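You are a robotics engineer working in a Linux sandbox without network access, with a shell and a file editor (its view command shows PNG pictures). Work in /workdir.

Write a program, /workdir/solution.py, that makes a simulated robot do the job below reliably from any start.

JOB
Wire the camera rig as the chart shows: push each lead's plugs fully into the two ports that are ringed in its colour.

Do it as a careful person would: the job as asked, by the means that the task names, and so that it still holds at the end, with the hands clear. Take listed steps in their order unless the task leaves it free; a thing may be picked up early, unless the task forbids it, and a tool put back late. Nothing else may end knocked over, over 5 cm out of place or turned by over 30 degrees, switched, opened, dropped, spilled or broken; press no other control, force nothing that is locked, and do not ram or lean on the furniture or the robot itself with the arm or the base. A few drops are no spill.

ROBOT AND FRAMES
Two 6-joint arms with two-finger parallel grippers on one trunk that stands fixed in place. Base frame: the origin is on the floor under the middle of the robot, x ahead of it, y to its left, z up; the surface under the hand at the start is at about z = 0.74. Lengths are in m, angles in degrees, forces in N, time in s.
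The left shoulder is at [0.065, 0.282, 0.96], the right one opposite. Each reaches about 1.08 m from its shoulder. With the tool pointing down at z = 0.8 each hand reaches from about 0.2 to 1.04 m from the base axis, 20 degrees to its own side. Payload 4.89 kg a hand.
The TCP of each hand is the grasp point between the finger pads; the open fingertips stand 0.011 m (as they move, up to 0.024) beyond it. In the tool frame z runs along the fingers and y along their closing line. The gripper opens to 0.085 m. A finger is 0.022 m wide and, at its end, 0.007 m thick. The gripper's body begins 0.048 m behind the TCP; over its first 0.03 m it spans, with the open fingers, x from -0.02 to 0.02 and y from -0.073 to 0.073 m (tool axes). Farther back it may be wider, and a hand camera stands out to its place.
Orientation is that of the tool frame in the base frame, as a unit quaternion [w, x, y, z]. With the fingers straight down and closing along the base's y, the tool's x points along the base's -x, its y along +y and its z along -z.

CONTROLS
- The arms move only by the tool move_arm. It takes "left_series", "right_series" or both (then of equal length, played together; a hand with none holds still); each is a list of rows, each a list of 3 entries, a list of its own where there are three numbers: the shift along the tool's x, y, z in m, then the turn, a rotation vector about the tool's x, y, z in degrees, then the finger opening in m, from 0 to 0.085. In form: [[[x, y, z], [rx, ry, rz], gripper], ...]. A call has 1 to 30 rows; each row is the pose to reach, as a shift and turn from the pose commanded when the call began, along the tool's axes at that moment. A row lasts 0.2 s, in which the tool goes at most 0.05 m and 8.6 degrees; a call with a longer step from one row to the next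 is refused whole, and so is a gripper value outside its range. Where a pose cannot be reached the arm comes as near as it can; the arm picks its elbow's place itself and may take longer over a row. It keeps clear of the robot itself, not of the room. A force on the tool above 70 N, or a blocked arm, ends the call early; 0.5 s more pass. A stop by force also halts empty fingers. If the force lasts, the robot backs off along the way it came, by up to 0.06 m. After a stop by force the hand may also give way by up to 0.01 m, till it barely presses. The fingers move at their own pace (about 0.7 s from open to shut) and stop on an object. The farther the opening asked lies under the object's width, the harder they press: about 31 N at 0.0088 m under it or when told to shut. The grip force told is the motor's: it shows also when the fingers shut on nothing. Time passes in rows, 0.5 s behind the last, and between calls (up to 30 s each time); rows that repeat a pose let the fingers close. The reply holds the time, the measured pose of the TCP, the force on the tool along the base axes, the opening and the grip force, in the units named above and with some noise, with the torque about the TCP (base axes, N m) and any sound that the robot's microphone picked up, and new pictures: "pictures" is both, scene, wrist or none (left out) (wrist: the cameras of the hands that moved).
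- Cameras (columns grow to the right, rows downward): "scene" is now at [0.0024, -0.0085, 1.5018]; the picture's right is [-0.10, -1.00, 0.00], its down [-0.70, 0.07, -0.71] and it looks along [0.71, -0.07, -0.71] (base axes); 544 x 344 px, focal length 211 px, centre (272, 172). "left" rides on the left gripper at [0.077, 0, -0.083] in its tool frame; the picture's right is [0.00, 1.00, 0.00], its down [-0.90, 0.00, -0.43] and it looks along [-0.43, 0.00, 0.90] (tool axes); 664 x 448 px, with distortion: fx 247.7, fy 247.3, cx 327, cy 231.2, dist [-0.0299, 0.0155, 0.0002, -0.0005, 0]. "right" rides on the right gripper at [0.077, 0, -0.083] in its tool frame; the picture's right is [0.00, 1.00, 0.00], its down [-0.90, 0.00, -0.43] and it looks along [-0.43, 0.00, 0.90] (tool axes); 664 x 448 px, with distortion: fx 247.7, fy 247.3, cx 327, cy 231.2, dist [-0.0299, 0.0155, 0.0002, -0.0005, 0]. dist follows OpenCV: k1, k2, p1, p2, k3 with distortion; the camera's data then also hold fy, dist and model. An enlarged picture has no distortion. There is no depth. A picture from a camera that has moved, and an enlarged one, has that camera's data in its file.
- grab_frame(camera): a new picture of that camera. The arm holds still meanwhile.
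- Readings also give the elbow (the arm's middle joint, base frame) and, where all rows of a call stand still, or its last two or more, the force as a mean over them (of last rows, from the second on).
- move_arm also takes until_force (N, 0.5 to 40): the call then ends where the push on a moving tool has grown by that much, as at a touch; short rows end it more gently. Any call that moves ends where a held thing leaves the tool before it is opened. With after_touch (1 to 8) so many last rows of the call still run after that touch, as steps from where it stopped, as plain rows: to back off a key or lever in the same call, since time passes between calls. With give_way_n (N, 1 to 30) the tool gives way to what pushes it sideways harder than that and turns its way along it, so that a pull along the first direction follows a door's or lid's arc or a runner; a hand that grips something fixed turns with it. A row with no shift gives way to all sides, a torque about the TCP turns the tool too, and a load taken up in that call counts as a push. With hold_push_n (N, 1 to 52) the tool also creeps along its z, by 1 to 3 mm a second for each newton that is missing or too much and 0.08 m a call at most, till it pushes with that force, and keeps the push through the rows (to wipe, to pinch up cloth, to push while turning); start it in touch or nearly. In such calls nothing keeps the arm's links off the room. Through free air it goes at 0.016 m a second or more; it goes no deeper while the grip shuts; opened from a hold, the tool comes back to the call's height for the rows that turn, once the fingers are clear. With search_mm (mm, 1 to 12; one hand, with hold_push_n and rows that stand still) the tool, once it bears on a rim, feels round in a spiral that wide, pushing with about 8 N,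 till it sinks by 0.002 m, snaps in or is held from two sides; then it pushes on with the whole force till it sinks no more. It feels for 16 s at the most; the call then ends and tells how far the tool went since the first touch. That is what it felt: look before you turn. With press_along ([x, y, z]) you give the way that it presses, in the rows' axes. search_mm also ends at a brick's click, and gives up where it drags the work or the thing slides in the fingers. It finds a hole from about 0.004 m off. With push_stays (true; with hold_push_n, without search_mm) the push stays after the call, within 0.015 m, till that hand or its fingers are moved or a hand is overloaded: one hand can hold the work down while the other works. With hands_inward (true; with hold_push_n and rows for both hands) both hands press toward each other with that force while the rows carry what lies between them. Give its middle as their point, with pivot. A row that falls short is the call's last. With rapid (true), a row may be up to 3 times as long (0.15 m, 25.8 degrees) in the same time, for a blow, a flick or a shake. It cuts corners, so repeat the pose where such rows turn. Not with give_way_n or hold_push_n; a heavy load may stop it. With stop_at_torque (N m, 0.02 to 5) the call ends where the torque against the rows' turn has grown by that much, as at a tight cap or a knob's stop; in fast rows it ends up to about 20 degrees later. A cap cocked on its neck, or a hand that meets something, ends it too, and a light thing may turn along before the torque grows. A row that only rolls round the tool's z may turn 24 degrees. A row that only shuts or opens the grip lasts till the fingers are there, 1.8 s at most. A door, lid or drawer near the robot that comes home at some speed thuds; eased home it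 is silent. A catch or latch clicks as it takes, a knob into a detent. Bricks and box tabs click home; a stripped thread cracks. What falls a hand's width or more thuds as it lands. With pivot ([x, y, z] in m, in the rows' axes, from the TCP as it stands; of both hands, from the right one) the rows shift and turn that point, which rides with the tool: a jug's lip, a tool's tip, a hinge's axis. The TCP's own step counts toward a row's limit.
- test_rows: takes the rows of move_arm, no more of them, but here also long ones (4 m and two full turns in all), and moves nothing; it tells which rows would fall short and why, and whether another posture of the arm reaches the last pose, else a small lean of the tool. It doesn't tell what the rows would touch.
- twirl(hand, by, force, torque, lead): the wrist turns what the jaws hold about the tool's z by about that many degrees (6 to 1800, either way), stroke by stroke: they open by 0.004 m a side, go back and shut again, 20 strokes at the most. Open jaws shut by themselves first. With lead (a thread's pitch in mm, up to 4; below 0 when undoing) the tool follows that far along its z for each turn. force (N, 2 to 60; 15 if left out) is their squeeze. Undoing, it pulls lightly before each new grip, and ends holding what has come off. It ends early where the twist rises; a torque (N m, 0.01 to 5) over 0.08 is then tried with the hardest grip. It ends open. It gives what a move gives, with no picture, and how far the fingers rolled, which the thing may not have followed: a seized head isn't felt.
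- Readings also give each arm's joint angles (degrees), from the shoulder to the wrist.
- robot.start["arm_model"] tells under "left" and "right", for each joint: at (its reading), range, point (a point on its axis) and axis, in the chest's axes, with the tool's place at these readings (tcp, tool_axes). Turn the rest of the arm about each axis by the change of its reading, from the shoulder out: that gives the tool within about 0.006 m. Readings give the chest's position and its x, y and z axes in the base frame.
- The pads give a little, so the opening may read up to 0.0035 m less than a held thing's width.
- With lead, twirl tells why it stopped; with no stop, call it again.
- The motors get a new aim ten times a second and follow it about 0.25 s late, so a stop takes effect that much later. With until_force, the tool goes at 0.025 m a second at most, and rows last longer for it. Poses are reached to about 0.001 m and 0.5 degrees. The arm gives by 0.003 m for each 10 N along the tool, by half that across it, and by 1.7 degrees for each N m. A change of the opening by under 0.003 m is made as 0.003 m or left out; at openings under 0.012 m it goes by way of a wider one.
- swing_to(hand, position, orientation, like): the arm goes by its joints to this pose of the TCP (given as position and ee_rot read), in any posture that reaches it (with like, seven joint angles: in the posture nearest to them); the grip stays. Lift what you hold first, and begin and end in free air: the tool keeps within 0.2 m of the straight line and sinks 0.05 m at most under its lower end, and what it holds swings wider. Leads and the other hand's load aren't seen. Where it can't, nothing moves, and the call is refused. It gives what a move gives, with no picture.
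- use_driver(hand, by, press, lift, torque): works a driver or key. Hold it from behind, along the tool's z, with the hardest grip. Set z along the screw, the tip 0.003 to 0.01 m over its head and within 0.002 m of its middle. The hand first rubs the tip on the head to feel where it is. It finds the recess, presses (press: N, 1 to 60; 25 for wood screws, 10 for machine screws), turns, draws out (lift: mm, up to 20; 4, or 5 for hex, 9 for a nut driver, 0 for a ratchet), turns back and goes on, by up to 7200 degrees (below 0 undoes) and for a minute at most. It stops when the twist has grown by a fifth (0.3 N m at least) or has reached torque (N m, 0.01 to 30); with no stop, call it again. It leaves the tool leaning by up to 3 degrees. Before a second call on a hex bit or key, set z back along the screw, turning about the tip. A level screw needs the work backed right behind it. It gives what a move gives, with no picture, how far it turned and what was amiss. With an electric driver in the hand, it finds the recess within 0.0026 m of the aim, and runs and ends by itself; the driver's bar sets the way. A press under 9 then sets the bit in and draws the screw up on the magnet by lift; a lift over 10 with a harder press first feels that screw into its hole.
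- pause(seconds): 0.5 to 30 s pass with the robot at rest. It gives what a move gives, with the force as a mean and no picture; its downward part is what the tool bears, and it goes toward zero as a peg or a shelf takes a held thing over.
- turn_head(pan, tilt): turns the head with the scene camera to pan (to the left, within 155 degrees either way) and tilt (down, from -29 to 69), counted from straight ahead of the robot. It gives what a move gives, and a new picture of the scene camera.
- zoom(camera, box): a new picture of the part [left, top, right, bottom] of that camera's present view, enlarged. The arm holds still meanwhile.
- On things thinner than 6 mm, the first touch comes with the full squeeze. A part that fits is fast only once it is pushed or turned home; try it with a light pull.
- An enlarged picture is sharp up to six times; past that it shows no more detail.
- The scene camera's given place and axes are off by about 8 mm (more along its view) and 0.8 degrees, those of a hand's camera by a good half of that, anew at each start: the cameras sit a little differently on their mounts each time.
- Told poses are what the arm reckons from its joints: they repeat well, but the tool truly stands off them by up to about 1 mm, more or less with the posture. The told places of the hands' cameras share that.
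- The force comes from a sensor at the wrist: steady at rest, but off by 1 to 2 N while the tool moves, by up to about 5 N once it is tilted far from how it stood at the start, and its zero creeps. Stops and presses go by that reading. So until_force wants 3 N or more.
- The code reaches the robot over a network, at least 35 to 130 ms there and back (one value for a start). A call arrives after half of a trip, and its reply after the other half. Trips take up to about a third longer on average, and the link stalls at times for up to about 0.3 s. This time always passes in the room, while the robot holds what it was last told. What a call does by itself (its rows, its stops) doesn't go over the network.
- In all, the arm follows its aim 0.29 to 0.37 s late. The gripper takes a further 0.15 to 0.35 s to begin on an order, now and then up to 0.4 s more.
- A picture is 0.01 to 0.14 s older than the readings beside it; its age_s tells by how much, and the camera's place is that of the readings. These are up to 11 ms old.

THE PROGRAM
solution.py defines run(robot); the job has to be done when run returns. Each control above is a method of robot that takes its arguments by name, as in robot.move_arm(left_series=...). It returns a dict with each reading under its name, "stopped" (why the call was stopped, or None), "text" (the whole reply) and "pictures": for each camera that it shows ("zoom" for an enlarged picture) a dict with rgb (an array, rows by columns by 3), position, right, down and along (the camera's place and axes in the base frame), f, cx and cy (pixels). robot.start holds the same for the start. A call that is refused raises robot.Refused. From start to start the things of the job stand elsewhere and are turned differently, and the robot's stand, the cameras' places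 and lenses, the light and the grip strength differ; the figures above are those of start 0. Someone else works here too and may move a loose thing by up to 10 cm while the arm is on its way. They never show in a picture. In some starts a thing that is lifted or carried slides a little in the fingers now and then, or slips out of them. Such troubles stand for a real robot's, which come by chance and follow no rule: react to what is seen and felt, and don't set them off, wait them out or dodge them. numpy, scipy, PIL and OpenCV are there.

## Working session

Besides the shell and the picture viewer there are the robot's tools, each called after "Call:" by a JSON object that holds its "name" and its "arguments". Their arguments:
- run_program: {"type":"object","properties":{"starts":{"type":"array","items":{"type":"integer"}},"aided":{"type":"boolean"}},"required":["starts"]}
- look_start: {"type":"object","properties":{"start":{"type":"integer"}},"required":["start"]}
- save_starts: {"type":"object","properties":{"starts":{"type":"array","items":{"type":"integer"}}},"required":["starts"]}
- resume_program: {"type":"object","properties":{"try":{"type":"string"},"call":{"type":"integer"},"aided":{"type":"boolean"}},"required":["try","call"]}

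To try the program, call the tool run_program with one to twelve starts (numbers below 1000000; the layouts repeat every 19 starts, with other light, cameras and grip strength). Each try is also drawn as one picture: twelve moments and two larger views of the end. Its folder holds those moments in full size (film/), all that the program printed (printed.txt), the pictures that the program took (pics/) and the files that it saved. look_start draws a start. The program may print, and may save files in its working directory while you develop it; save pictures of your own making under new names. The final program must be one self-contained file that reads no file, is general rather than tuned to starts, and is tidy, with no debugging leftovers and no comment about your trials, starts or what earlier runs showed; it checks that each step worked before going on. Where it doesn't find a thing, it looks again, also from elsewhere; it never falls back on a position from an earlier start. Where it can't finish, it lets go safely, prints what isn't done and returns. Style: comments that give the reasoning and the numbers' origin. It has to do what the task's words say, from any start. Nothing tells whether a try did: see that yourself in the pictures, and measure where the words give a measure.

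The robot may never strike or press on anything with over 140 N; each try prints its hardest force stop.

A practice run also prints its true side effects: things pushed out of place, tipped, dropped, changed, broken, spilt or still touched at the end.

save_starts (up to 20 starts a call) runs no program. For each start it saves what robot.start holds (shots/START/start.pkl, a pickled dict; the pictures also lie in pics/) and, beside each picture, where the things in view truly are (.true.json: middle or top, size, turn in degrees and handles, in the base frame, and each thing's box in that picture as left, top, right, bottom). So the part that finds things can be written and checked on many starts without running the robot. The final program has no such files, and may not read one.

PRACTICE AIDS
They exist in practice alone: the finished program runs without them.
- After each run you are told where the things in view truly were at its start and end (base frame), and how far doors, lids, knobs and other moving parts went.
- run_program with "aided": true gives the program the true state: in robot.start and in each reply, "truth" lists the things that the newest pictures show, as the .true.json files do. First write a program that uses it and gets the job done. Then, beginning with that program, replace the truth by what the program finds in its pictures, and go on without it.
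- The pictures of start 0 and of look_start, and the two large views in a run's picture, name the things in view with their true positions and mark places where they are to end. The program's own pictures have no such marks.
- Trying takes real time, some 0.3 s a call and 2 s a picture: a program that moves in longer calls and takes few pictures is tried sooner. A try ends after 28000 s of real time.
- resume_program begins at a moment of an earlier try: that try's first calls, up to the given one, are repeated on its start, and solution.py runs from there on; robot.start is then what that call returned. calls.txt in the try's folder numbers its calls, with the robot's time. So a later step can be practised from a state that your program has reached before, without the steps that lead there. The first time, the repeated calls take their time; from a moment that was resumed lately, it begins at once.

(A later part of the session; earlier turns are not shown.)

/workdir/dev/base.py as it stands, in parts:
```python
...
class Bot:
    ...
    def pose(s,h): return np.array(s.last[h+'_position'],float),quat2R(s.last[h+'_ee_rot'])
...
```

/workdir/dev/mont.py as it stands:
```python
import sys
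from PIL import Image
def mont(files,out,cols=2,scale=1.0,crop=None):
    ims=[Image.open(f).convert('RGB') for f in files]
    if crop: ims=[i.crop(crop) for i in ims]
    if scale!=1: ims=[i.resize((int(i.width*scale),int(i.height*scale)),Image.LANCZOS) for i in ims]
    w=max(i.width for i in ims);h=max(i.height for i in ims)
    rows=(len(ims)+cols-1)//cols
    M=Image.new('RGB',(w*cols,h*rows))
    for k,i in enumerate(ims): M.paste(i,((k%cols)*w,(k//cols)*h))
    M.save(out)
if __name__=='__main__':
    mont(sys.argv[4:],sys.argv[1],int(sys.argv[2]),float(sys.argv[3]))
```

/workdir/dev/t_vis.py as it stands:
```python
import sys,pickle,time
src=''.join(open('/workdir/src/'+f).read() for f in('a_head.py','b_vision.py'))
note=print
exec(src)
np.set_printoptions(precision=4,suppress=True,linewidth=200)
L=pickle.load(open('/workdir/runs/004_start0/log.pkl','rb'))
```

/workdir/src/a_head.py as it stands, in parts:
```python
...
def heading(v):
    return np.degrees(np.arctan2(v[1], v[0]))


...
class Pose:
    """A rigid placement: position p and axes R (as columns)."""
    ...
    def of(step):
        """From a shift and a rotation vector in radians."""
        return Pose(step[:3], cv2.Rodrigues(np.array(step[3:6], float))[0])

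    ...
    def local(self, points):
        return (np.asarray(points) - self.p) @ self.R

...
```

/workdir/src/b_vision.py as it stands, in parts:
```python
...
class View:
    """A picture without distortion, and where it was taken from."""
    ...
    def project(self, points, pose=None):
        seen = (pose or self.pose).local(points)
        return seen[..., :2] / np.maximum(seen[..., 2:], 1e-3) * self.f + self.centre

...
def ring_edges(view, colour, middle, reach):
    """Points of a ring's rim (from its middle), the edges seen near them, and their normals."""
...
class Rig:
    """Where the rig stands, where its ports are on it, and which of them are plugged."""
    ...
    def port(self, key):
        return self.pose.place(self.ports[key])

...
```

View /workdir/start0/pics/000_scene.png

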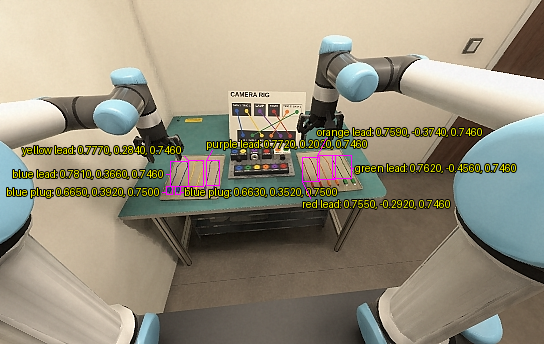

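```bash
cd /workdir; cat dev/e2.py dev/e4.py; ls runs/004_start0 runs/007_start0 runs/007_start0/pics; cat runs/004_start0/pics/004_*.json | head -60; python3 - <<'E'
import pickle
s=pickle.load(open('shots/0/start.pkl','rb'))
for k,v in s.items():
    if k=='pictures':
        for c,p in v.items(): print(c,{a:(b.shape if a=='rgb' else b) for a,b in p.items()})
    else: print(k,v)
E
```

```text
def run(robot):
    b=Bot(robot); h='left'
    a=45
    # observer
    Ro=Rz(70)@Ry(-35)@DOWN
    b.move('right',[0.70,-0.22,0.93],Ro)
    yaw=-3
    u=Rz(yaw)@np.array([-1.,0,0])
    c=np.array([0.654,0.189,0.750])-u*0.002
    R=Rz(yaw)@Ry(a)@DOWN
    s,co=np.sin(np.radians(a)),np.cos(np.radians(a))
    gp=np.array([-0.011+0.00275/s,0,0.0235-0.00275/co])
    p=c-R@gp
    b.move(h,p+[0,0,0.06],R,g=0.03,hold=2)
    b.pic(h); b.pic(h,[220,150,440,300])
    b.move(h,p+[0,0,0.008],hold=1)
    b.move(h,p+[0,0,-0.006],until_force=3,v=0.002)
    b.pic(h,[220,150,440,300])
    print('touch', b.pose(h)[0]-p)
    b.move(h,b.pose(h)[0]+[0,0,0.0015],hold=1)
    b.move(h,g=0.0)
    b.pic(h,[220,150,440,300])
    truth(b,'purple')
    b.move(h,b.cmd[h][0]+[0,0,0.1],hold=1)
    b.pic(h,[220,150,440,300])
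    truth(b,'purple')
    port=np.array([0.8667,-0.0112,0.7979])
    R2=Rz(-1.3)@Ry(a-90)@DOWN
    b.move(h,[0.68,0.12,0.88],R2)
    b.pic('scene',[180,100,340,210])
    p2=port+[0,0,0.026]-R2@gp
    b.move(h,p2+[0,0,0.03],R2,hold=2)
    b.pic(h); b.pic(h,[220,150,440,300]); b.pic('right'); b.pic('scene',[180,100,340,210])
    truth(b,'purple')
    b.move(h,p2+[0,0,0.004],R2,hold=2)
    b.pic(h,[220,150,440,300])
    truth(b,'purple')
    print(b.pose(h))
    b.save()
def run(robot):
    import io,contextlib
    b=Bot(robot); h='left'; a=45
    b.move('right',[0.80,-0.25,0.88],Rz(80)@Ry(-60)@DOWN)
    for name,c,port,tip in (('yellow',[0.656,0.271,0.75],[0.8668,0.0483,0.7924],0.014),('blue',[0.663,0.352,0.75],[0.8677,0.0915,0.7926],0.009)):
        half=(tip+0.038)/2
        c=np.array(c); c[0]+=-half+tip+0.016
        pick(b,h,c,-3,g=0.032)
        R2=Rz(-1.3)@Ry(a-90)@DOWN
        p2=np.array(port)+[0,0,tip+0.016]-R2@gpoint(a)
        b.move(h,[0.70,0.2,0.88],R2)
        b.move(h,p2+[0,0,0.04],R2,hold=1)
        b.pic(h,[270,180,390,300]); b.pic('right',[200,130,460,300])
        truth(b,name+' plug')
        for ax in (0,1):
            out=[]
            for o in (-3,-2,-1.5,-1,-0.5,0,0.5,1,1.5,2,3):
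                q=p2.copy(); q[ax]+=o/1000
                with contextlib.redirect_stdout(io.StringIO()):
                    b.move(h,q+[0,0,0.003],hold=1)
                    s=b.pose(h)[0]
                    r=b.move(h,q+[0,0,-0.007],v=0.004,hold=2)
                    e=b.pose(h)[0]
                    b.move(h,q+[0,0,0.003])
                print(name,'xy'[ax],o,'start',((s-p2)*1000).round(1),'end',((e-p2)*1000).round(1),r[h+'_wrist_force'])
        truth(b,name+' plug')
        b.move(h,p2+[0.002,0.002,0.003],hold=1)
        r=b.move(h,hold=3,hold_push_n=24,search_mm=5,press_along=(R2.T@[0,0,-1]).tolist())
        print(((b.pose(h)[0]-p2)*1000).round(1))
        truth(b,name+' plug')
        b.pic('right',[200,130,460,300])
        b.move(h,g=0.03)
        b.move(h,b.cmd[h][0]-R2[:,2]*0.08)
        b.move(h,[0.68,0.25,0.92],DOWN)
        b.pic(h)
    b.save()
runs/004_start0:
calls.txt
film
film.png
log.pkl
pics
printed.txt
solution.py

runs/007_start0:
calls.txt
film
film.png
log.pkl
pics
printed.txt
solution.py

runs/007_start0/pics:
000_left.json
000_left.png
000_right.json
000_right.png
000_scene.json
000_scene.png
010_zoom.json
010_zoom.png
011_zoom.json
011_zoom.png
012_scene.json
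012_scene.png
093_scene.json
093_scene.png
097_scene.json
097_scene.png
098_zoom.json
098_zoom.png
102_left.json
102_left.png
111_zoom.json
111_zoom.png
112_zoom.json
112_zoom.png
113_scene.json
113_scene.png
188_scene.json
188_scene.png
191_scene.json
191_scene.png
192_zoom.json
192_zoom.png
196_left.json
196_left.png
{"position": [0.7219, -0.0294, 1.028], "right": [-0.0021, 1.0, 0.0003], "down": [0.9826, 0.0019, 0.1859], "along": [0.1859, 0.0006, -0.9826], "f": 247.7, "cx": 327.0, "cy": 231.2, "fy": 247.3, "dist": [-0.0299, 0.0155, 0.0002, -0.0005, 0], "model": "radial", "age_s": 0.038}stopped None
text clock: 0.0
left_position: [0.5917, 0.3058, 1.0018]
left_ee_rot: [0.0, 0.0, 1.0, 0.0]
left_wrist_force: [0.0, 0.0, 0.0]
left_wrist_torque: [0.0, 0.0, 0.0]
left_finger_gap: 0.0851
left_grasp_force: 0.0
left_joint angles: [-2.1, 8.1, 0.0, 102.4, 110.5, 90.0, -2.1]
left_elbow: [0.12, 0.4151, 1.3811]
right_position: [0.5692, -0.2272, 1.0747]
right_ee_rot: [0.0, 0.0, 1.0, 0.0]
right_wrist_force: [0.0, 0.0, 0.0]
right_wrist_torque: [0.0, 0.0, 0.0]
right_finger_gap: 0.0851
right_grasp_force: 0.1
right_joint angles: [6.5, 5.6, 0.0, 94.2, 99.8, 90.0, 6.5]
right_elbow: [0.0999, -0.4083, 1.383]
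chest position: [0.0001, 0.0001, 0.9599]
chest axes: [[1.0, 0.0, 0.0], [0.0, 1.0, 0.0], [0.0, 0.0, 1.0]]
head pan, tilt: [-5.5, 44.9]
clock 0.0
left_position [0.5917, 0.3058, 1.0018]
left_ee_rot [0.0, 0.0, 1.0, 0.0]
left_wrist_force [0.0, 0.0, 0.0]
left_wrist_torque [0.0, 0.0, 0.0]
left_finger_gap 0.0851
left_grasp_force 0.0
left_joint angles [-2.1, 8.1, 0.0, 102.4, 110.5, 90.0, -2.1]
left_elbow [0.12, 0.4151, 1.3811]
right_position [0.5692, -0.2272, 1.0747]
right_ee_rot [0.0, 0.0, 1.0, 0.0]
right_wrist_force [0.0, 0.0, 0.0]
right_wrist_torque [0.0, 0.0, 0.0]
right_finger_gap 0.0851
right_grasp_force 0.1
right_joint angles [6.5, 5.6, 0.0, 94.2, 99.8, 90.0, 6.5]
right_elbow [0.0999, -0.4083, 1.383]
chest position [0.0001, 0.0001, 0.9599]
chest axes [[1.0, 0.0, 0.0], [0.0, 1.0, 0.0], [0.0, 0.0, 1.0]]
head pan, tilt [-5.5, 44.9]
scene {'position': array([ 0.0024, -0.0085,  1.5018]), 'right': array([-0.095 , -0.9955,  0.    ]), 'down': array([-0.7023,  0.067 , -0.7088]), 'along': array([ 0.7055, -0.0674, -0.7055]), 'f': 210.7, 'cx': 272.0, 'cy': 172.0, 'age_s': 0.033, 'rgb': (344, 544, 3)}
right {'position': array([ 0.4932, -0.2266,  1.158 ]), 'right': array([-9.e-04,  1.e+00,  5.e-04]), 'down': array([9.028e-01, 6.000e-04, 4.300e-01]), 'along': array([ 4.300e-01,  8.000e-04, -9.028e-01]), 'f': 247.7, 'cx': 327.0, 'cy': 231.2, 'fy': 247.3, 'dist': array([-0.0299,  0.0155,  0.0002, -0.0005,  0.    ]), 'model': 'radial', 'age_s': 0.046, 'rgb': (448, 664, 3)}
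left {'position': array([0.5147, 0.3051, 1.0851]), 'right': array([-1.5e-03,  1.0e+00, -2.0e-04]), 'down': array([0.9029, 0.0014, 0.4297]), 'along': array([ 4.297e-01,  5.000e-04, -9.029e-01]), 'f': 247.7, 'cx': 327.0, 'cy': 231.2, 'fy': 247.3, 'dist': array([-0.0299,  0.0155,  0.0002, -0.0005,  0.    ]), 'model': 'radial', 'age_s': 0.029, 'rgb': (448, 664, 3)}
arm_model {'left': {'at': [-2.14, 8.07, 0.0, 102.38, 110.47, 89.98, -2.12], 'range': [[-170.0, 170.0], [-95.0, 112.0], [0.0, 0.0], [2.0, 164.0], [-66.0, 273.0], [-170.0, 170.0], [-175.0, 175.0]], 'point': [[0.06, 0.42, 0.0], [0.0652, 0.2821, 0.0], [0.0652, 0.2821, 0.0], [0.1199, 0.4152, 0.4208], [0.4869, 0.4289, 0.2838], [0.4917, 0.302, 0.2838], [0.5916, 0.3057, 0.1838]], 'axis': [[0.0, 0.0, -1.0], [-0.0373, 0.9993, 0.0], [0.0, 0.0, 0.0], [-0.0373, 0.9993, 0.0], [0.0373, -0.9993, 0.0], [0.9993, 0.0373, 0.0003], [-0.0004, 0.0004, 1.0]], 'slides': [False, False, False, False, False, False, False], 'tcp': [0.5917, 0.3057, 0.0418], 'tool_axes': [[-1.0, -0.0003, -0.0004], [-0.0003, 1.0, -0.0004], [0.0004, -0.0004, -1.0]]}, 'right': {'at': [6.48, 5.55, 0.0, 94.2, 99.78, 90.0, 6.49], 'range': [[-170.0, 170.0], [-95.0, 112.0], [0.0, 0.0], [2.0, 164.0], [-66.0, 273.0], [-170.0, 170.0], [-175.0, 175.0]], 'point': [[0.06, -0.42, 0.0], [0.0444, -0.2829, 0.0], [0.0444, -0.2829, 0.0], [0.1001, -0.4084, 0.423], [0.4839, -0.3648, 0.3566], [0.4696, -0.2386, 0.3566], [0.569, -0.2273, 0.2566]], 'axis': [[0.0, 0.0, 1.0], [-0.1129, 0.9936, 0.0], [0.0, 0.0, 0.0], [-0.1129, 0.9936, 0.0], [0.1129, -0.9936, 0.0], [-0.9936, -0.1129, -0.0004], [0.0004, 0.0001, -1.0]], 'slides': [False, False, False, False, False, False, False], 'tcp': [0.5691, -0.2273, 0.1146], 'tool_axes': [[-1.0, 0.0002, -0.0004], [0.0002, 1.0, 0.0001], [0.0004, 0.0001, -1.0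]]}}
```

```bash
cd /workdir; python3 dev/mont.py dev/m1.png 3 0.8 runs/007_start0/pics/010_zoom.png runs/007_start0/pics/011_zoom.png runs/007_start0/pics/102_left.png runs/007_start0/pics/111_zoom.png runs/007_start0/pics/112_zoom.png runs/007_start0/pics/196_left.png; python3 - <<'E'
import pickle,numpy as np
np.set_printoptions(precision=4,suppress=True,linewidth=200)
L=pickle.load(open('runs/004_start0/log.pkl','rb'))
for i,p in enumerate(L): print(i,p['cam'],p['tag'],p['rgb'].shape,p['position'],p['along'],p['f'],p['cx'],p['cy'],p.get('q'))
E
cat runs/004_start0/solution.py | tail -30
```

```text
0 right  (448, 664, 3) [ 0.7219 -0.0294  1.028 ] [ 0.1859  0.0006 -0.9826] 247.7 327.0 231.2 [17.8, 60.3, 0.0, 27.4, 73.7, 85.6, 17.2]
1 right  (447, 664, 3) [ 0.7218 -0.0294  1.0281] [ 0.1862  0.0008 -0.9826] 484.2 331.5 300.6 [17.8, 60.3, 0.0, 27.4, 73.7, 85.6, 17.2]
2 right  (448, 664, 3) [ 0.6593 -0.0293  1.0156] [ 0.4304 -0.0008 -0.9026] 247.7 327.0 231.2 [20.1, 42.8, 0.0, 61.7, 104.5, 90.1, 20.1]
3 right  (447, 664, 3) [ 0.6594 -0.0294  1.0156] [ 0.4303 -0.0007 -0.9027] 484.2 331.5 300.6 [20.1, 42.8, 0.0, 61.7, 104.5, 90.1, 20.1]
4 right  (448, 664, 3) [ 0.5672 -0.0296  0.9592] [ 0.769   0.0044 -0.6392] 247.7 327.0 231.2 [25.3, 30.7, 0.0, 95.1, 148.5, 100.2, 23.2]
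5 right  (447, 664, 3) [ 0.5673 -0.0296  0.9592] [ 0.7689  0.0044 -0.6394] 484.2 331.5 300.6 [25.3, 30.7, 0.0, 95.1, 148.5, 100.2, 23.2]
6 right  (448, 664, 3) [ 0.5174 -0.0287  0.8894] [ 0.9413 -0.0007 -0.3374] 247.7 327.0 231.2 [30.5, 34.3, 0.0, 110.5, 185.5, 111.0, 22.9]
7 right  (447, 664, 3) [ 0.5174 -0.0287  0.8894] [ 0.9413 -0.0008 -0.3375] 484.2 331.5 300.6 [30.5, 34.3, 0.0, 110.5, 185.5, 111.0, 22.9]
8 right  (448, 664, 3) [ 0.7083 -0.0571  1.0357] [ 0.2026  0.1762 -0.9633] 247.7 327.0 231.2 [21.3, 53.7, 0.0, 38.8, 83.0, 92.9, -18.4]
9 right  (447, 664, 3) [ 0.7083 -0.057   1.0357] [ 0.2028  0.1762 -0.9633] 484.2 331.5 300.6 [21.3, 53.7, 0.0, 38.8, 83.0, 92.9, -18.4]
10 right  (448, 664, 3) [ 0.7089 -0.0024  1.036 ] [ 0.2014 -0.1741 -0.9639] 247.7 327.0 231.2 [16.2, 46.9, 0.0, 52.2, 93.2, 81.9, 55.7]
11 right  (447, 664, 3) [ 0.7089 -0.0024  1.036 ] [ 0.2015 -0.174  -0.9639] 484.2 331.5 300.6 [16.2, 46.9, 0.0, 52.2, 93.2, 81.9, 55.7]
12 right  (448, 664, 3) [ 0.6982 -0.1374  1.0119] [ 0.2707  0.4097 -0.8711] 247.7 327.0 231.2 [6.6, 42.6, 0.0, 65.0, 100.0, 64.1, 2.8]
13 right  (447, 664, 3) [ 0.6982 -0.1373  1.0119] [ 0.2707  0.4096 -0.8712] 484.2 331.5 300.6 [6.6, 42.6, 0.0, 65.0, 100.0, 64.1, 2.8]
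14 right  (448, 664, 3) [0.6979 0.0388 1.0167] [ 0.2667 -0.2608 -0.9278] 247.7 327.0 231.2 [25.3, 72.3, 0.0, 4.0, 60.4, 99.7, 27.8]
15 right  (447, 664, 3) [0.6982 0.0391 1.0168] [ 0.2681 -0.2598 -0.9277] 484.2 331.5 300.6 [25.3, 72.3, 0.0, 4.0, 60.4, 99.7, 27.8]
16 right  (448, 664, 3) [ 0.6788 -0.2274  0.9274] [ 0.2656  0.8155 -0.5142] 247.7 327.0 231.2 [3.0, 31.2, 0.0, 97.0, 140.1, 58.3, -62.8]
17 right  (447, 664, 3) [ 0.6788 -0.2274  0.9274] [ 0.2656  0.8155 -0.5142] 484.2 331.5 300.6 [3.0, 31.2, 0.0, 97.0, 140.1, 58.3, -62.8]
18 right  (448, 664, 3) [ 0.7495 -0.0605  0.9581] [ 0.0973  0.1582 -0.9826] 247.7 327.0 231.2 [13.9, 65.3, 0.0, 28.8, 76.5, 77.0, 10.2]
19 right  (447, 664, 3) [ 0.7495 -0.0604  0.9581] [ 0.0972  0.1582 -0.9826] 484.2 331.5 300.6 [13.9, 65.3, 0.0, 28.8, 76.5, 77.0, 10.2]
20 left  (448, 664, 3) [ 0.7186 -0.0267  1.0284] [ 0.19   -0.0024 -0.9818] 247.7 327.0 231.2 [21.3, 71.9, 0.0, 4.2, 62.7, 84.6, 20.7]
21 left  (447, 664, 3) [ 0.7186 -0.0268  1.0281] [ 0.1893 -0.0022 -0.9819] 484.2 331.5 300.6 [21.3, 71.9, 0.0, 4.2, 62.7, 84.6, 20.7]
22 left  (448, 664, 3) [ 0.6545 -0.0268  1.0146] [ 0.437  -0.0019 -0.8994] 247.7 327.0 231.2 [24.0, 46.7, 0.0, 54.8, 102.0, 90.0, 24.0]
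23 left  (447, 664, 3) [ 0.6545 -0.0268  1.0147] [ 0.437  -0.0019 -0.8994] 484.2 331.5 300.6 [24.0, 46.7, 0.0, 54.8, 102.0, 90.0, 24.0]
24 left  (448, 664, 3) [ 0.5636 -0.0263  0.9581] [ 0.7737 -0.0013 -0.6336] 247.7 327.0 231.2 [29.9, 34.4, 0.0, 88.8, 145.4, 102.2, 27.4]
25 left  (447, 664, 3) [ 0.5636 -0.0263  0.9582] [ 0.7736 -0.0013 -0.6337] 484.2 331.5 300.6 [29.9, 34.4, 0.0, 88.8, 145.4, 102.2, 27.4]
26 left  (448, 664, 3) [ 0.5133 -0.027   0.8879] [ 0.9438  0.0011 -0.3306] 247.7 327.0 231.2 [35.5, 37.5, 0.0, 104.0, 180.9, 114.3, 26.8]
27 left  (447, 664, 3) [ 0.5133 -0.027   0.8878] [ 0.9437  0.0012 -0.3307] 484.2 331.5 300.6 [35.5, 37.5, 0.0, 104.0, 180.9, 114.3, 26.8]
28 left  (448, 664, 3) [ 0.7034 -0.0536  1.0359] [ 0.2112  0.1697 -0.9626] 247.7 327.0 231.2 [20.1, 50.5, 0.0, 45.7, 91.7, 81.4, 59.6]
29 left  (447, 664, 3) [ 0.7034 -0.0536  1.0359] [ 0.2114  0.1697 -0.9625] 484.2 331.5 300.6 [20.1, 50.5, 0.0, 45.7, 91.7, 81.4, 59.6]
30 left  (448, 664, 3) [0.704  0.0008 1.0351] [ 0.2106 -0.1752 -0.9618] 247.7 327.0 231.2 [24.9, 60.4, 0.0, 26.0, 77.1, 92.4, -14.6]
31 left  (447, 664, 3) [0.704  0.0009 1.0351] [ 0.2107 -0.1752 -0.9617] 484.2 331.5 300.6 [24.9, 60.4, 0.0, 26.0, 77.1, 92.4, -14.6]
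32 left  (448, 664, 3) [ 0.6935 -0.0407  1.0309] [ 0.2784  0.0083 -0.9605] 247.7 327.0 231.2 [27.6, 71.9, 0.0, 3.7, 64.1, 97.9, 1.6]
33 left  (447, 664, 3) [ 0.6936 -0.0408  1.0309] [ 0.2781  0.0084 -0.9606] 484.2 331.5 300.6 [27.6, 71.9, 0.0, 3.7, 64.1, 97.9, 1.6]
34 left  (448, 664, 3) [0.7869 0.1432 0.9682] [-0.0728 -0.6884 -0.7217] 247.7 327.0 231.2 [6.9, 76.2, 0.0, 5.2, 52.0, 56.5, -32.7]
35 left  (447, 664, 3) [0.787  0.1432 0.968 ] [-0.0731 -0.6884 -0.7216] 484.2 331.5 300.6 [6.9, 76.2, 0.0, 5.2, 52.0, 56.5, -32.7]
36 left  (448, 664, 3) [0.7886 0.1939 0.9061] [-0.1766 -0.8986 -0.4017] 247.7 327.0 231.2 [3.7, 46.7, 0.0, 67.0, 103.0, 50.0, -95.5]
37 left  (447, 664, 3) [0.7886 0.1939 0.9061] [-0.1766 -0.8986 -0.4018] 484.2 331.5 300.6 [3.7, 46.7, 0.0, 67.0, 103.0, 50.0, -95.5]
38 left  (448, 664, 3) [0.7689 0.0583 0.9515] [-0.0083 -0.4421 -0.8969] 247.7 327.0 231.2 [16.7, 76.7, 0.0, 4.7, 64.0, 74.9, -27.2]
39 left  (447, 664, 3) [0.7689 0.0583 0.9515] [-0.0084 -0.4422 -0.8969] 484.2 331.5 300.6 [16.7, 76.7, 0.0, 4.7, 64.0, 74.9, -27.2]
        if s.last['stopped'] or kw.get('hold_push_n'):
            print('STOP',s.last['stopped']); s.cmd[h]=s.pose(h)
        else: s.cmd[h]=(p,R)
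        q,Q=s.pose(h)
        print('t=%.1f'%s.last['clock'],h,'at',q,'err mm',np.round((q-p)*1000,1),'deg %.2f'%np.degrees(Rot.from_matrix(Q.T@R).magnitude()),'F',s.last[h+'_wrist_force'],'gap',s.last[h+'_finger_gap'],s.last[h+'_grasp_force'],[l for l in s.last['text'].split('\n') if not l.startswith(('left_','right_','chest','head','clock'))])
        return s.last
    def pic(s,c,box=None,tag=''):
        r=s.r.zoom(camera=c,box=box) if box else s.r.grab_frame(camera=c)
        p=dict(r['pictures']['zoom' if box else c]); p['cam']=c; p['tag']=tag
        if c!='scene' and c+'_position' in r: s.last=r
        if c!='scene': p['tool']=s.pose(c); p['gap']=s.last[c+'_finger_gap']; p['q']=s.last[c+'_joint angles']
        p['truth']=r.get('truth')
        s.log.append(p); return p
    def save(s,name='log.pkl'): pickle.dump(s.log,open(name,'wb'))
def look_pose(target,R,dist):
    return np.array(target)-R@(CAMP+CAMA*dist)
def run(robot):
    b=Bot(robot)
    print(robot.zoom(camera='left',box=[0,0,664,448]).keys())
    print(robot.grab_frame(camera='left').keys())
    T=np.array([0.74,-0.03,0.78])
    for h,sg in(('right',-1),('left',1)):
        home=b.cmd[h]
        for yaw,pitch,roll,d in[(0,15,0,.26),(0,0,0,.26),(0,-25,0,.26),(0,-45,0,.26),(40,10,0,.27),(-40,10,0,.27),(0,10,25,.27),(0,10,-25,.27),(-sg*70,-25,0,.27),(0,20,0,.2)]:
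            R=Rz(yaw)@Rx(roll)@Ry(pitch)@DOWN
            p=look_pose(T,R,d)-R@np.array([0.03,0,0])
            b.move(h,p,R,hold=2)
            b.pic(h); b.pic(h,[160,80,494,305])
        b.move(h,home[0],home[1])
    b.save()
```

View /workdir/dev/m1.png

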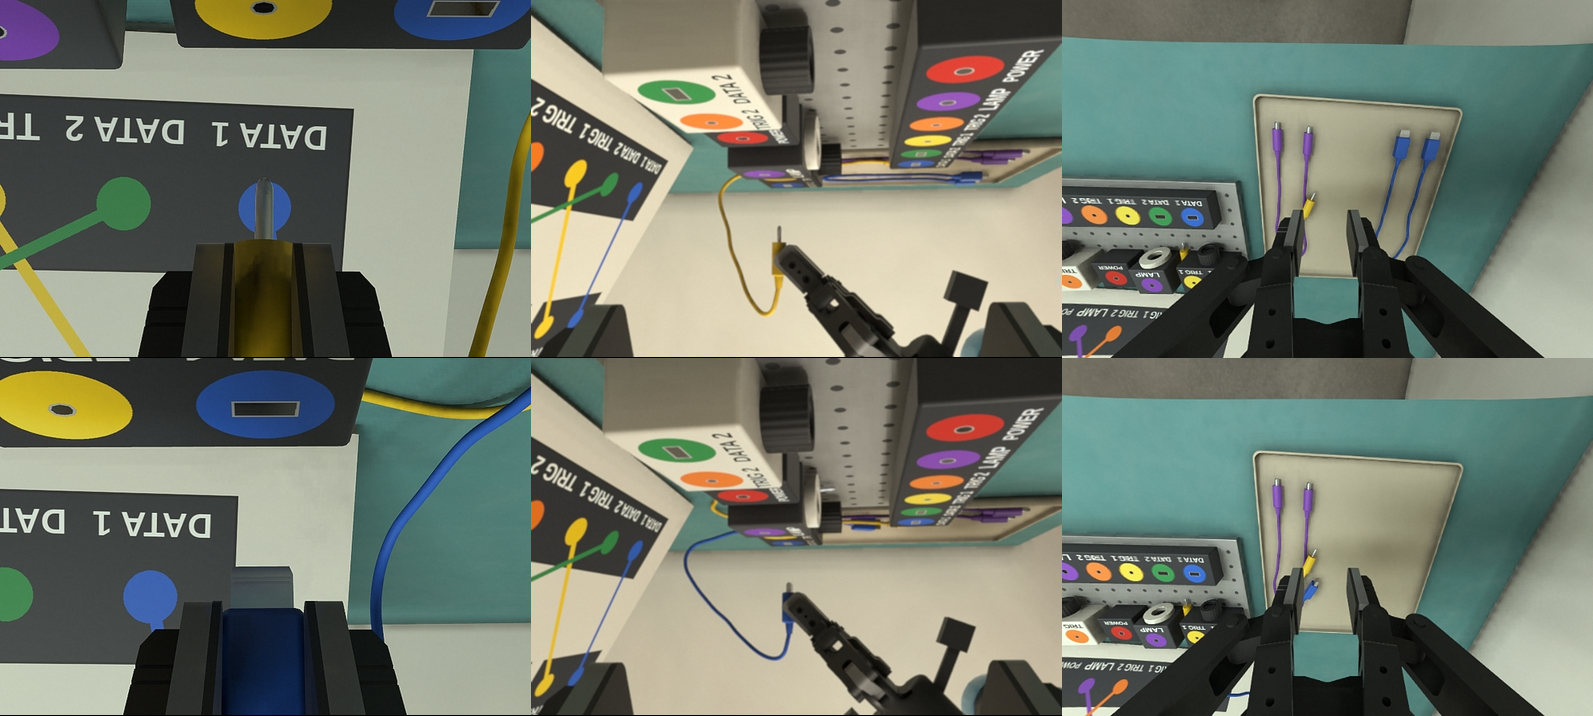

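```bash
cd /workdir; cat > dev/t2.py <<'E'
exec(open('/workdir/dev/t_vis.py').read())
rings,m=pickle.load(open('/workdir/dev/cal0.pkl','rb'))
def und(p):
    if 'dist' not in p: return p
    K=np.array([[p['f'],0,p['cx']-.5],[0,p['fy'],p['cy']-.5],[0,0,1]]); K2=K.copy(); K2[1,1]=K2[0,0]
    return dict(p,rgb=cv2.undistort(p['rgb'],K,p['dist'],None,K2))
# measure per-view ring centres independently (ellipse through edges), in normalised coords
def centres(v):
    out={}
    for key,p in rings.items():
        mid=p.copy(); ok=True
        for reach in (0.006,0.002,0.001):
            rim,seen,n=ring_edges(v,key[0],mid,reach)
            if len(rim)<34: ok=False;break
            def f(x): return np.sum((v.project(mid+v.pose.R[:,:2]@x[:2]+rim*(1+x[2]))-seen)*n,1)
            r=least_squares(f,np.zeros(3),loss='soft_l1',f_scale=0.3,x_scale=[.001,.001,.05])
            mid=mid+v.pose.R[:,:2]@r.x[:2]
        if ok and np.sqrt(np.mean(r.fun**2))<0.4:
            s=v.pose.local(mid); out[key]=(s[:2]/s[2],r.x[2],np.sqrt(np.mean(r.fun**2)))
    return out
C=[]
for i,p in enumerate(L):
    v=View(und(p),p['cam'],Pose(*m[p['cam']])); C.append((v,centres(v)))
for i in range(0,40,2):
    a,b=C[i][1],C[i+1][1]; ks=[k for k in a if k in b]
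    if ks:
        d=np.array([a[k][0]-b[k][0] for k in ks])*247.7
        print(i,len(a),len(b),'full-zoom px',d.mean(0),d.std(0),'radius',np.mean([b[k][1] for k in ks]).round(3),np.mean([a[k][1] for k in ks]).round(3),'rms',np.mean([b[k][2] for k in ks]).round(2))
pickle.dump([(v.camera,v.told.p,v.told.R,c) for v,c in C],open('dev/c2.pkl','wb'))
E
python3 dev/t2.py
```

```text
0 6 6 full-zoom px [0.0713 0.105 ] [0.0495 0.0163] radius 0.006 0.01 rms 0.07
2 4 6 full-zoom px [-0.0081 -0.0023] [0.0053 0.0542] radius 0.007 0.011 rms 0.06
4 4 7 full-zoom px [-0.0479 -0.0608] [0.0651 0.1463] radius 0.009 0.012 rms 0.21
8 8 7 full-zoom px [0.0125 0.099 ] [0.0531 0.0387] radius 0.004 0.005 rms 0.07
10 7 6 full-zoom px [0.07   0.0379] [0.0337 0.0279] radius 0.01 0.011 rms 0.06
12 5 6 full-zoom px [ 0.0783 -0.0218] [0.0394 0.0679] radius 0.009 0.014 rms 0.07
14 6 6 full-zoom px [-0.2335 -0.025 ] [0.0388 0.0743] radius 0.007 0.01 rms 0.07
16 6 8 full-zoom px [ 0.0054 -0.0259] [0.0434 0.0154] radius 0.006 0.007 rms 0.12
18 6 5 full-zoom px [0.135  0.0176] [0.0153 0.0233] radius 0.002 0.006 rms 0.08
20 6 6 full-zoom px [-0.0413 -0.1392] [0.0614 0.0453] radius -0.004 -0.004 rms 0.08
22 4 6 full-zoom px [0.0751 0.0318] [0.0238 0.0184] radius -0.004 -0.005 rms 0.08
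24 3 5 full-zoom px [-0.0092 -0.0983] [0. 0.] radius -0.005 -0.006 rms 0.14
28 6 8 full-zoom px [0.0326 0.0507] [0.0164 0.0259] radius -0.002 -0.002 rms 0.07
30 6 6 full-zoom px [ 0.0335 -0.0486] [0.0157 0.0233] radius -0.004 -0.004 rms 0.08
32 4 6 full-zoom px [ 0.0168 -0.0392] [0.0101 0.0041] radius -0.004 -0.004 rms 0.07
34 8 6 full-zoom px [-0.0343 -0.0026] [0.0237 0.0246] radius -0.006 -0.007 rms 0.09
36 6 9 full-zoom px [-0.0007 -0.0153] [0.0198 0.0232] radius -0.011 -0.011 rms 0.12
38 8 5 full-zoom px [-0.0498 -0.0176] [0.0055 0.0163] radius -0.007 -0.007 rms 0.1
```

```bash
cd /workdir; cat > dev/t3.py <<'E'
exec(open('/workdir/dev/t_vis.py').read())
rings,m=pickle.load(open('/workdir/dev/cal0.pkl','rb'))
C=pickle.load(open('dev/c2.pkl','rb'))
keys=list(rings); R0=np.array([rings[k] for k in keys])
def ba(idx,nud=(0.0006,0.12),ff=False,show=True):
    N=np.r_[[nud[0]]*3,np.radians([nud[1]]*3)]
    V=[C[i] for i in idx if len(C[i][3])>=3]
    def res(x):
        P=R0+x[:36].reshape(12,3)*0.02; M=x[36:48].reshape(2,6)*Rig.MOUNT; F=1+x[48:50]*(0.01 if ff else 1e-9); U=x[50:].reshape(-1,6)*N
        out=[x]
        for (cam,p,R,c),u in zip(V,U):
            j=cam=='right'
            pose=Pose(p,R)@Pose.of(M[int(j)]+u)
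            for k,(uv,rad,_) in c.items():
                s=pose.local(P[keys.index(k)]); out.append((s[:2]/s[2]*F[int(j)]-uv)*s[2]/0.0001)
        return np.concatenate(out)
    r=least_squares(res,np.zeros(50+6*len(V)))
    x=r.x; n=len(x)
    print('rms mm',np.sqrt(np.mean(r.fun[n:]**2))*0.1,'nudge rms',np.sqrt(np.mean(x[50:].reshape(-1,6)**2,0)),'f',x[48:50]*(ff*0.01))
    M=x[36:48].reshape(2,6)*Rig.MOUNT
    for j in (0,1): print('  ',['left','right'][j],M[j,:3]*1000,np.degrees(M[j,3:]))
    rig=Rig(dict(zip(keys,R0+x[:36].reshape(12,3)*0.02)))
    if show:
        print(rig.pose.p,heading(rig.pose.R[:,0]))
        for k in keys: print('  ',k,rig.ports[k],rig.port(k))
    else: print('  ',rig.pose.p,rig.port(('purple','device')),rig.port(('blue','device')))
    return x[50:].reshape(-1,6)*N
U=ba(range(1,40,2)); print(np.c_[U[:,:3]*1000,np.degrees(U[:,3:])].round(2))
ba(range(1,40,2),ff=True,show=False)
ba(range(1,40,2),nud=(0.0003,0.03),show=False)
ba(range(1,40,2),nud=(0.0006,0.03),show=False)
ba(range(0,40,2),show=False)
ba([3,5,9,11,17,25,29,31,37],show=False)
E
python3 dev/t3.py
```

```text
rms mm 0.008899525942772428 nudge rms [0.4066 0.3064 0.4241 0.2198 0.168  0.1256] f [0. 0.]
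   left [-1.0984  0.3156 -7.2904] [ 0.671   0.0533 -0.0823]
   right [-3.7009  0.1831 -2.1594] [ 0.572  -0.3097  0.3955]
[ 0.7518 -0.0408  0.7808] -1.3771193022785015
   ('red', 'hub') [-0.     -0.1095 -0.0001] [ 0.7492 -0.1503  0.7807]
   ('red', 'device') [ 0.1135 -0.0319  0.006 ] [ 0.8645 -0.0754  0.7868]
   ('orange', 'hub') [ 0.     -0.0219 -0.    ] [ 0.7513 -0.0627  0.7808]
   ('orange', 'device') [ 0.1135 -0.0916  0.0119] [ 0.8631 -0.135   0.7927]
   ('yellow', 'hub') [-0.      0.0219  0.    ] [ 0.7523 -0.0189  0.7808]
   ('yellow', 'device') [0.1135 0.0916 0.012 ] [0.8675 0.048  0.7928]
   ('green', 'hub') [-0.      0.0657  0.    ] [0.7534 0.025  0.7808]
   ('green', 'device') [ 0.1143 -0.1355  0.009 ] [ 0.8628 -0.179   0.7898]
   ('blue', 'hub') [0.     0.1096 0.0001] [0.7544 0.0688 0.7809]
   ('blue', 'device') [0.1146 0.1364 0.0105] [0.8697 0.0928 0.7913]
   ('purple', 'hub') [-0.     -0.0658 -0.    ] [ 0.7502 -0.1065  0.7808]
   ('purple', 'device') [0.1138 0.031  0.0175] [ 0.8664 -0.0125  0.7983]
[[-0.12 -0.02  0.04  0.   -0.01  0.01]
 [-0.09 -0.06 -0.2   0.01 -0.    0.01]
 [-0.21  0.27 -0.15 -0.02 -0.02 -0.01]
 [ 0.13 -0.24 -0.01  0.04  0.03  0.01]
 [-0.09  0.35  0.5  -0.06 -0.02  0.01]
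 [-0.04  0.08 -0.03 -0.01 -0.   -0.  ]
 [-0.34 -0.32  0.21  0.05 -0.04 -0.02]
 [ 0.73  0.02 -0.25 -0.01  0.05 -0.03]
 [-0.02 -0.09 -0.12  0.01  0.01  0.02]
 [ 0.14  0.13 -0.02 -0.02  0.01 -0.01]
 [ 0.09  0.17  0.14 -0.03 -0.    0.  ]
 [-0.17 -0.    0.5  -0.01 -0.01  0.02]
 [-0.42  0.28  0.35 -0.01 -0.02 -0.03]
 [ 0.14 -0.05 -0.09  0.01  0.01 -0.  ]
 [ 0.19  0.02  0.05 -0.01  0.03  0.  ]
 [ 0.14 -0.2  -0.31  0.03 -0.01  0.  ]
 [-0.11 -0.14 -0.33  0.04  0.01  0.03]
 [ 0.   -0.21 -0.37  0.02 -0.01 -0.  ]]
rms mm 0.008875411765505789 nudge rms [0.4047 0.3073 0.4259 0.2198 0.1679 0.1247] f [-0.0003 -0.0001]
   left [-1.1024  0.3191 -7.2738] [ 0.6713  0.0541 -0.0833]
   right [-3.7054  0.1848 -2.1707] [ 0.5718 -0.309   0.3948]
   [ 0.7518 -0.0408  0.7808] [ 0.8664 -0.0125  0.7983] [0.8697 0.0928 0.7913]
rms mm 0.01592057492300838 nudge rms [0.8611 0.8349 0.6738 0.3593 0.3859 0.197 ] f [-0.  0.]
   left [-1.023   0.4268 -7.9224] [ 0.6842  0.0505 -0.0498]
   right [-3.6719  0.1985 -2.7775] [ 0.558  -0.31    0.4332]
   [ 0.7519 -0.0407  0.7808] [ 0.8666 -0.0124  0.7983] [0.8699 0.093  0.7916]
rms mm 0.010015571347101099 nudge rms [0.5036 0.4752 0.4437 0.1015 0.1456 0.1774] f [ 0. -0.]
   left [-1.0713  0.4162 -7.2419] [ 0.7027  0.0551 -0.0744]
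   right [-3.7813  0.1787 -2.0913] [ 0.5782 -0.2872  0.4117]
   [ 0.7518 -0.0407  0.7807] [ 0.8663 -0.0125  0.7982] [0.8696 0.0928 0.7913]
rms mm 0.03242772960521409 nudge rms [0.372  0.5093 0.529  0.3272 0.2385 0.31  ] f [-0. -0.]
   left [-1.1996  0.4156 -7.0012] [ 0.6814  0.0803 -0.1204]
   right [-3.7565  0.3153 -1.9312] [ 0.5745 -0.2865  0.3603]
   [ 0.7519 -0.0408  0.7806] [ 0.8667 -0.0126  0.7975] [0.8684 0.0919 0.7928]
rms mm 0.010097775552877499 nudge rms [0.4283 0.3171 0.4644 0.221  0.1833 0.172 ] f [ 0. -0.]
   left [-1.3573  0.2219 -2.885 ] [ 0.69    0.0983 -0.1028]
   right [-3.5354  0.1491  1.9869] [ 0.578  -0.2747  0.3664]
   [ 0.7517 -0.0404  0.7812] [ 0.8644 -0.0131  0.7981] [0.8682 0.0914 0.7895]
```

```bash
cd /workdir; cat dev/wall.py; python3 - <<'E'
import json,glob,pickle,numpy as np
np.set_printoptions(precision=3,suppress=True,linewidth=200)
for s in range(19):
    T={}
    for f in glob.glob(f'shots/{s}/**/*.true.json',recursive=True):
        d=json.load(open(f)); d=d if isinstance(d,list) else d.get('things',d)
        for t in d: T[(t['name'],tuple(t.get('centre',t.get('top'))))]=t
    st=pickle.load(open(f'shots/{s}/start.pkl','rb'))
    print(s,st['left_position'],st['right_position'],[(k[0][:3],k[1][:2],t['yaw']) for k,t in sorted(T.items()) if k[0] in('purple plug','red plug','blue plug')][1:6:2])
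E
python3 -c "
from PIL import Image
import glob
for f in sorted(glob.glob('/workdir/runs/00[57]*/pics/*zoom.png')): print(f,Image.open(f).size)"
```

```text
import numpy as np, pickle, cv2, json
np.set_printoptions(precision=3,suppress=True,linewidth=200)
def top(p,z,x0=0.3,x1=1.4,y0=-0.8,y1=1.0,res=0.002):
    xs=np.arange(x1,x0,-res); ys=np.arange(y1,y0,-res)
    X=np.stack([*np.meshgrid(xs,ys,indexing='ij'),np.full((len(xs),len(ys)),z)],-1)
    R=np.stack([p['right'],p['down'],p['along']],1); x=(X-p['position'])@R
    u=(x[...,0]/x[...,2]*p['f']+p['cx']).astype(np.float32); v=(x[...,1]/x[...,2]*p['f']+p['cy']).astype(np.float32)
    return cv2.remap(p['rgb'],u,v,cv2.INTER_LINEAR),xs,ys
ims=[]
for i in range(19):
    s=pickle.load(open(f'shots/{i}/start.pkl','rb'))
    im,xs,ys=top(s['pictures']['left'],0.74)
    hsv=cv2.cvtColor(im.astype(np.float32)/255,cv2.COLOR_RGB2HSV)
    m=(abs(hsv[...,0]-168)<25)&(hsv[...,1]>0.18)&(hsv[...,2]>0.25)
    m=cv2.morphologyEx(m.astype(np.uint8),cv2.MORPH_OPEN,np.ones((7,7)))
    r,c=np.nonzero(m)
    T=json.load(open(f'shots/{i}/pics/000_scene.true.json'))['things']
    bl=[t for t in T if t['name']=='blue plug'][0]['centre']
    print(i,'table left y %.3f front x %.3f'%(ys[c.min()],xs[r.max()]),'blue',bl, 'gap %.3f'%(ys[c.min()]-bl[1]), 'front gap %.3f'%(bl[0]-xs[r.max()]))
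    ims.append(cv2.resize(top(s['pictures']['scene'],0.74)[0],None,fx=.4,fy=.4,interpolation=cv2.INTER_AREA))
ims.append(ims[0]*0)
cv2.imwrite('dev/m2.png',np.vstack([np.hstack(ims[k:k+4]) for k in range(0,20,4)])[...,::-1])
0 [0.5917, 0.3058, 1.0018] [0.5692, -0.2272, 1.0747] [('blu', (0.665, 0.392), -93.0), ('pur', (0.656, 0.229), -93.0), ('red', (0.639, -0.317), -88.0)]
1 [0.601, 0.2892, 1.0383] [0.4972, -0.259, 1.0889] [('blu', (0.6, 0.382), -91.0), ('pur', (0.598, 0.218), -91.0), ('red', (0.595, -0.311), -89.0)]
2 [0.7005, 0.3133, 1.0122] [0.5479, -0.1185, 1.0689] [('blu', (0.694, 0.435), -86.0), ('pur', (0.706, 0.271), -86.0), ('red', (0.705, -0.18), -90.0)]
3 [0.6534, 0.3067, 1.0346] [0.6527, -0.2164, 1.0197] [('blu', (0.691, 0.449), -91.0), ('pur', (0.689, 0.285), -91.0), ('red', (0.686, -0.224), -94.0)]
4 [0.5466, 0.2679, 1.0215] [0.6762, -0.3167, 1.0265] [('blu', (0.598, 0.391), -93.0), ('pur', (0.588, 0.227), -93.0), ('red', (0.585, -0.281), -90.0)]
5 [0.6251, 0.3769, 1.0424] [0.5307, -0.1807, 1.0401] [('blu', (0.643, 0.443), -86.0), ('pur', (0.656, 0.279), -86.0), ('red', (0.665, -0.17), -92.0)]
6 [0.5268, 0.4427, 1.0442] [0.5572, -0.0622, 1.0443] [('blu', (0.56, 0.523), -91.0), ('pur', (0.558, 0.359), -91.0), ('red', (0.534, -0.124), -91.0)]
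7 [0.5749, 0.2713, 1.0397] [0.7148, -0.3367, 0.9944] [('blu', (0.639, 0.395), -90.0), ('pur', (0.639, 0.231), -90.0), ('red', (0.646, -0.313), -88.0)]
8 [0.5216, 0.3101, 1.0906] [0.5362, -0.1633, 1.0832] [('blu', (0.676, 0.445), -87.0), ('pur', (0.683, 0.281), -87.0), ('red', (0.696, -0.211), -87.0)]
9 [0.5215, 0.2062, 1.0445] [0.6565, -0.2733, 1.0628] [('blu', (0.696, 0.406), -87.0), ('pur', (0.705, 0.242), -87.0), ('red', (0.694, -0.236), -90.0)]
10 [0.5499, 0.2567, 1.0271] [0.6926, -0.323, 0.9928] [('blu', (0.583, 0.36), -89.0), ('pur', (0.586, 0.196), -89.0), ('red', (0.599, -0.273), -90.0)]
11 [0.6151, 0.3286, 1.0163] [0.6694, -0.2375, 1.0401] [('blu', (0.632, 0.383), -89.0), ('pur', (0.636, 0.179), -89.0), ('red', (0.661, -0.32), -90.0)]
12 [0.5544, 0.3139, 1.0649] [0.5546, -0.0763, 1.0838] [('blu', (0.642, 0.491), -88.0), ('pur', (0.648, 0.327), -88.0), ('red', (0.643, -0.17), -87.0)]
13 [0.5822, 0.2982, 1.0328] [0.5792, -0.2081, 1.0256] [('blu', (0.597, 0.394), -91.0), ('pur', (0.593, 0.23), -91.0), ('red', (0.593, -0.273), -91.0)]
14 [0.6591, 0.3253, 1.0695] [0.5555, -0.2579, 1.0116] [('blu', (0.588, 0.384), -87.0), ('pur', (0.597, 0.22), -87.0), ('red', (0.599, -0.223), -90.0)]
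15 [0.6357, 0.4319, 1.0589] [0.5408, -0.1467, 1.0255] [('blu', (0.632, 0.496), -89.0), ('pur', (0.634, 0.332), -89.0), ('red', (0.65, -0.212), -87.0)]
16 [0.6562, 0.2907, 1.0646] [0.7026, -0.2229, 1.0059] [('blu', (0.585, 0.402), -87.0), ('pur', (0.594, 0.239), -87.0), ('red', (0.59, -0.272), -89.0)]
17 [0.704, 0.375, 1.0048] [0.6263, -0.2232, 1.0547] [('blu', (0.581, 0.383), -82.0), ('pur', (0.602, 0.221), -82.0), ('red', (0.594, -0.224), -95.0)]
18 [0.6232, 0.4109, 1.0658] [0.5304, -0.1809, 1.0877] [('blu', (0.71, 0.477), -90.0), ('pur', (0.711, 0.313), -90.0), ('red', (0.694, -0.208), -89.0)]
/workdir/runs/005_start0/pics/005_zoom.png (664, 447)
/workdir/runs/005_start0/pics/008_zoom.png (664, 447)
/workdir/runs/005_start0/pics/012_zoom.png (664, 447)
/workdir/runs/005_start0/pics/015_zoom.png (664, 447)
/workdir/runs/005_start0/pics/018_zoom.png (544, 344)
/workdir/runs/005_start0/pics/022_zoom.png (664, 447)
/workdir/runs/005_start0/pics/024_zoom.png (544, 344)
/workdir/runs/005_start0/pics/027_zoom.png (664, 447)
/workdir/runs/007_start0/pics/010_zoom.png (664, 447)
/workdir/runs/007_start0/pics/011_zoom.png (664, 447)
/workdir/runs/007_start0/pics/098_zoom.png (664, 447)
/workdir/runs/007_start0/pics/111_zoom.png (664, 447)
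/workdir/runs/007_start0/pics/112_zoom.png (664, 447)
/workdir/runs/007_start0/pics/192_zoom.png (664, 447)
```

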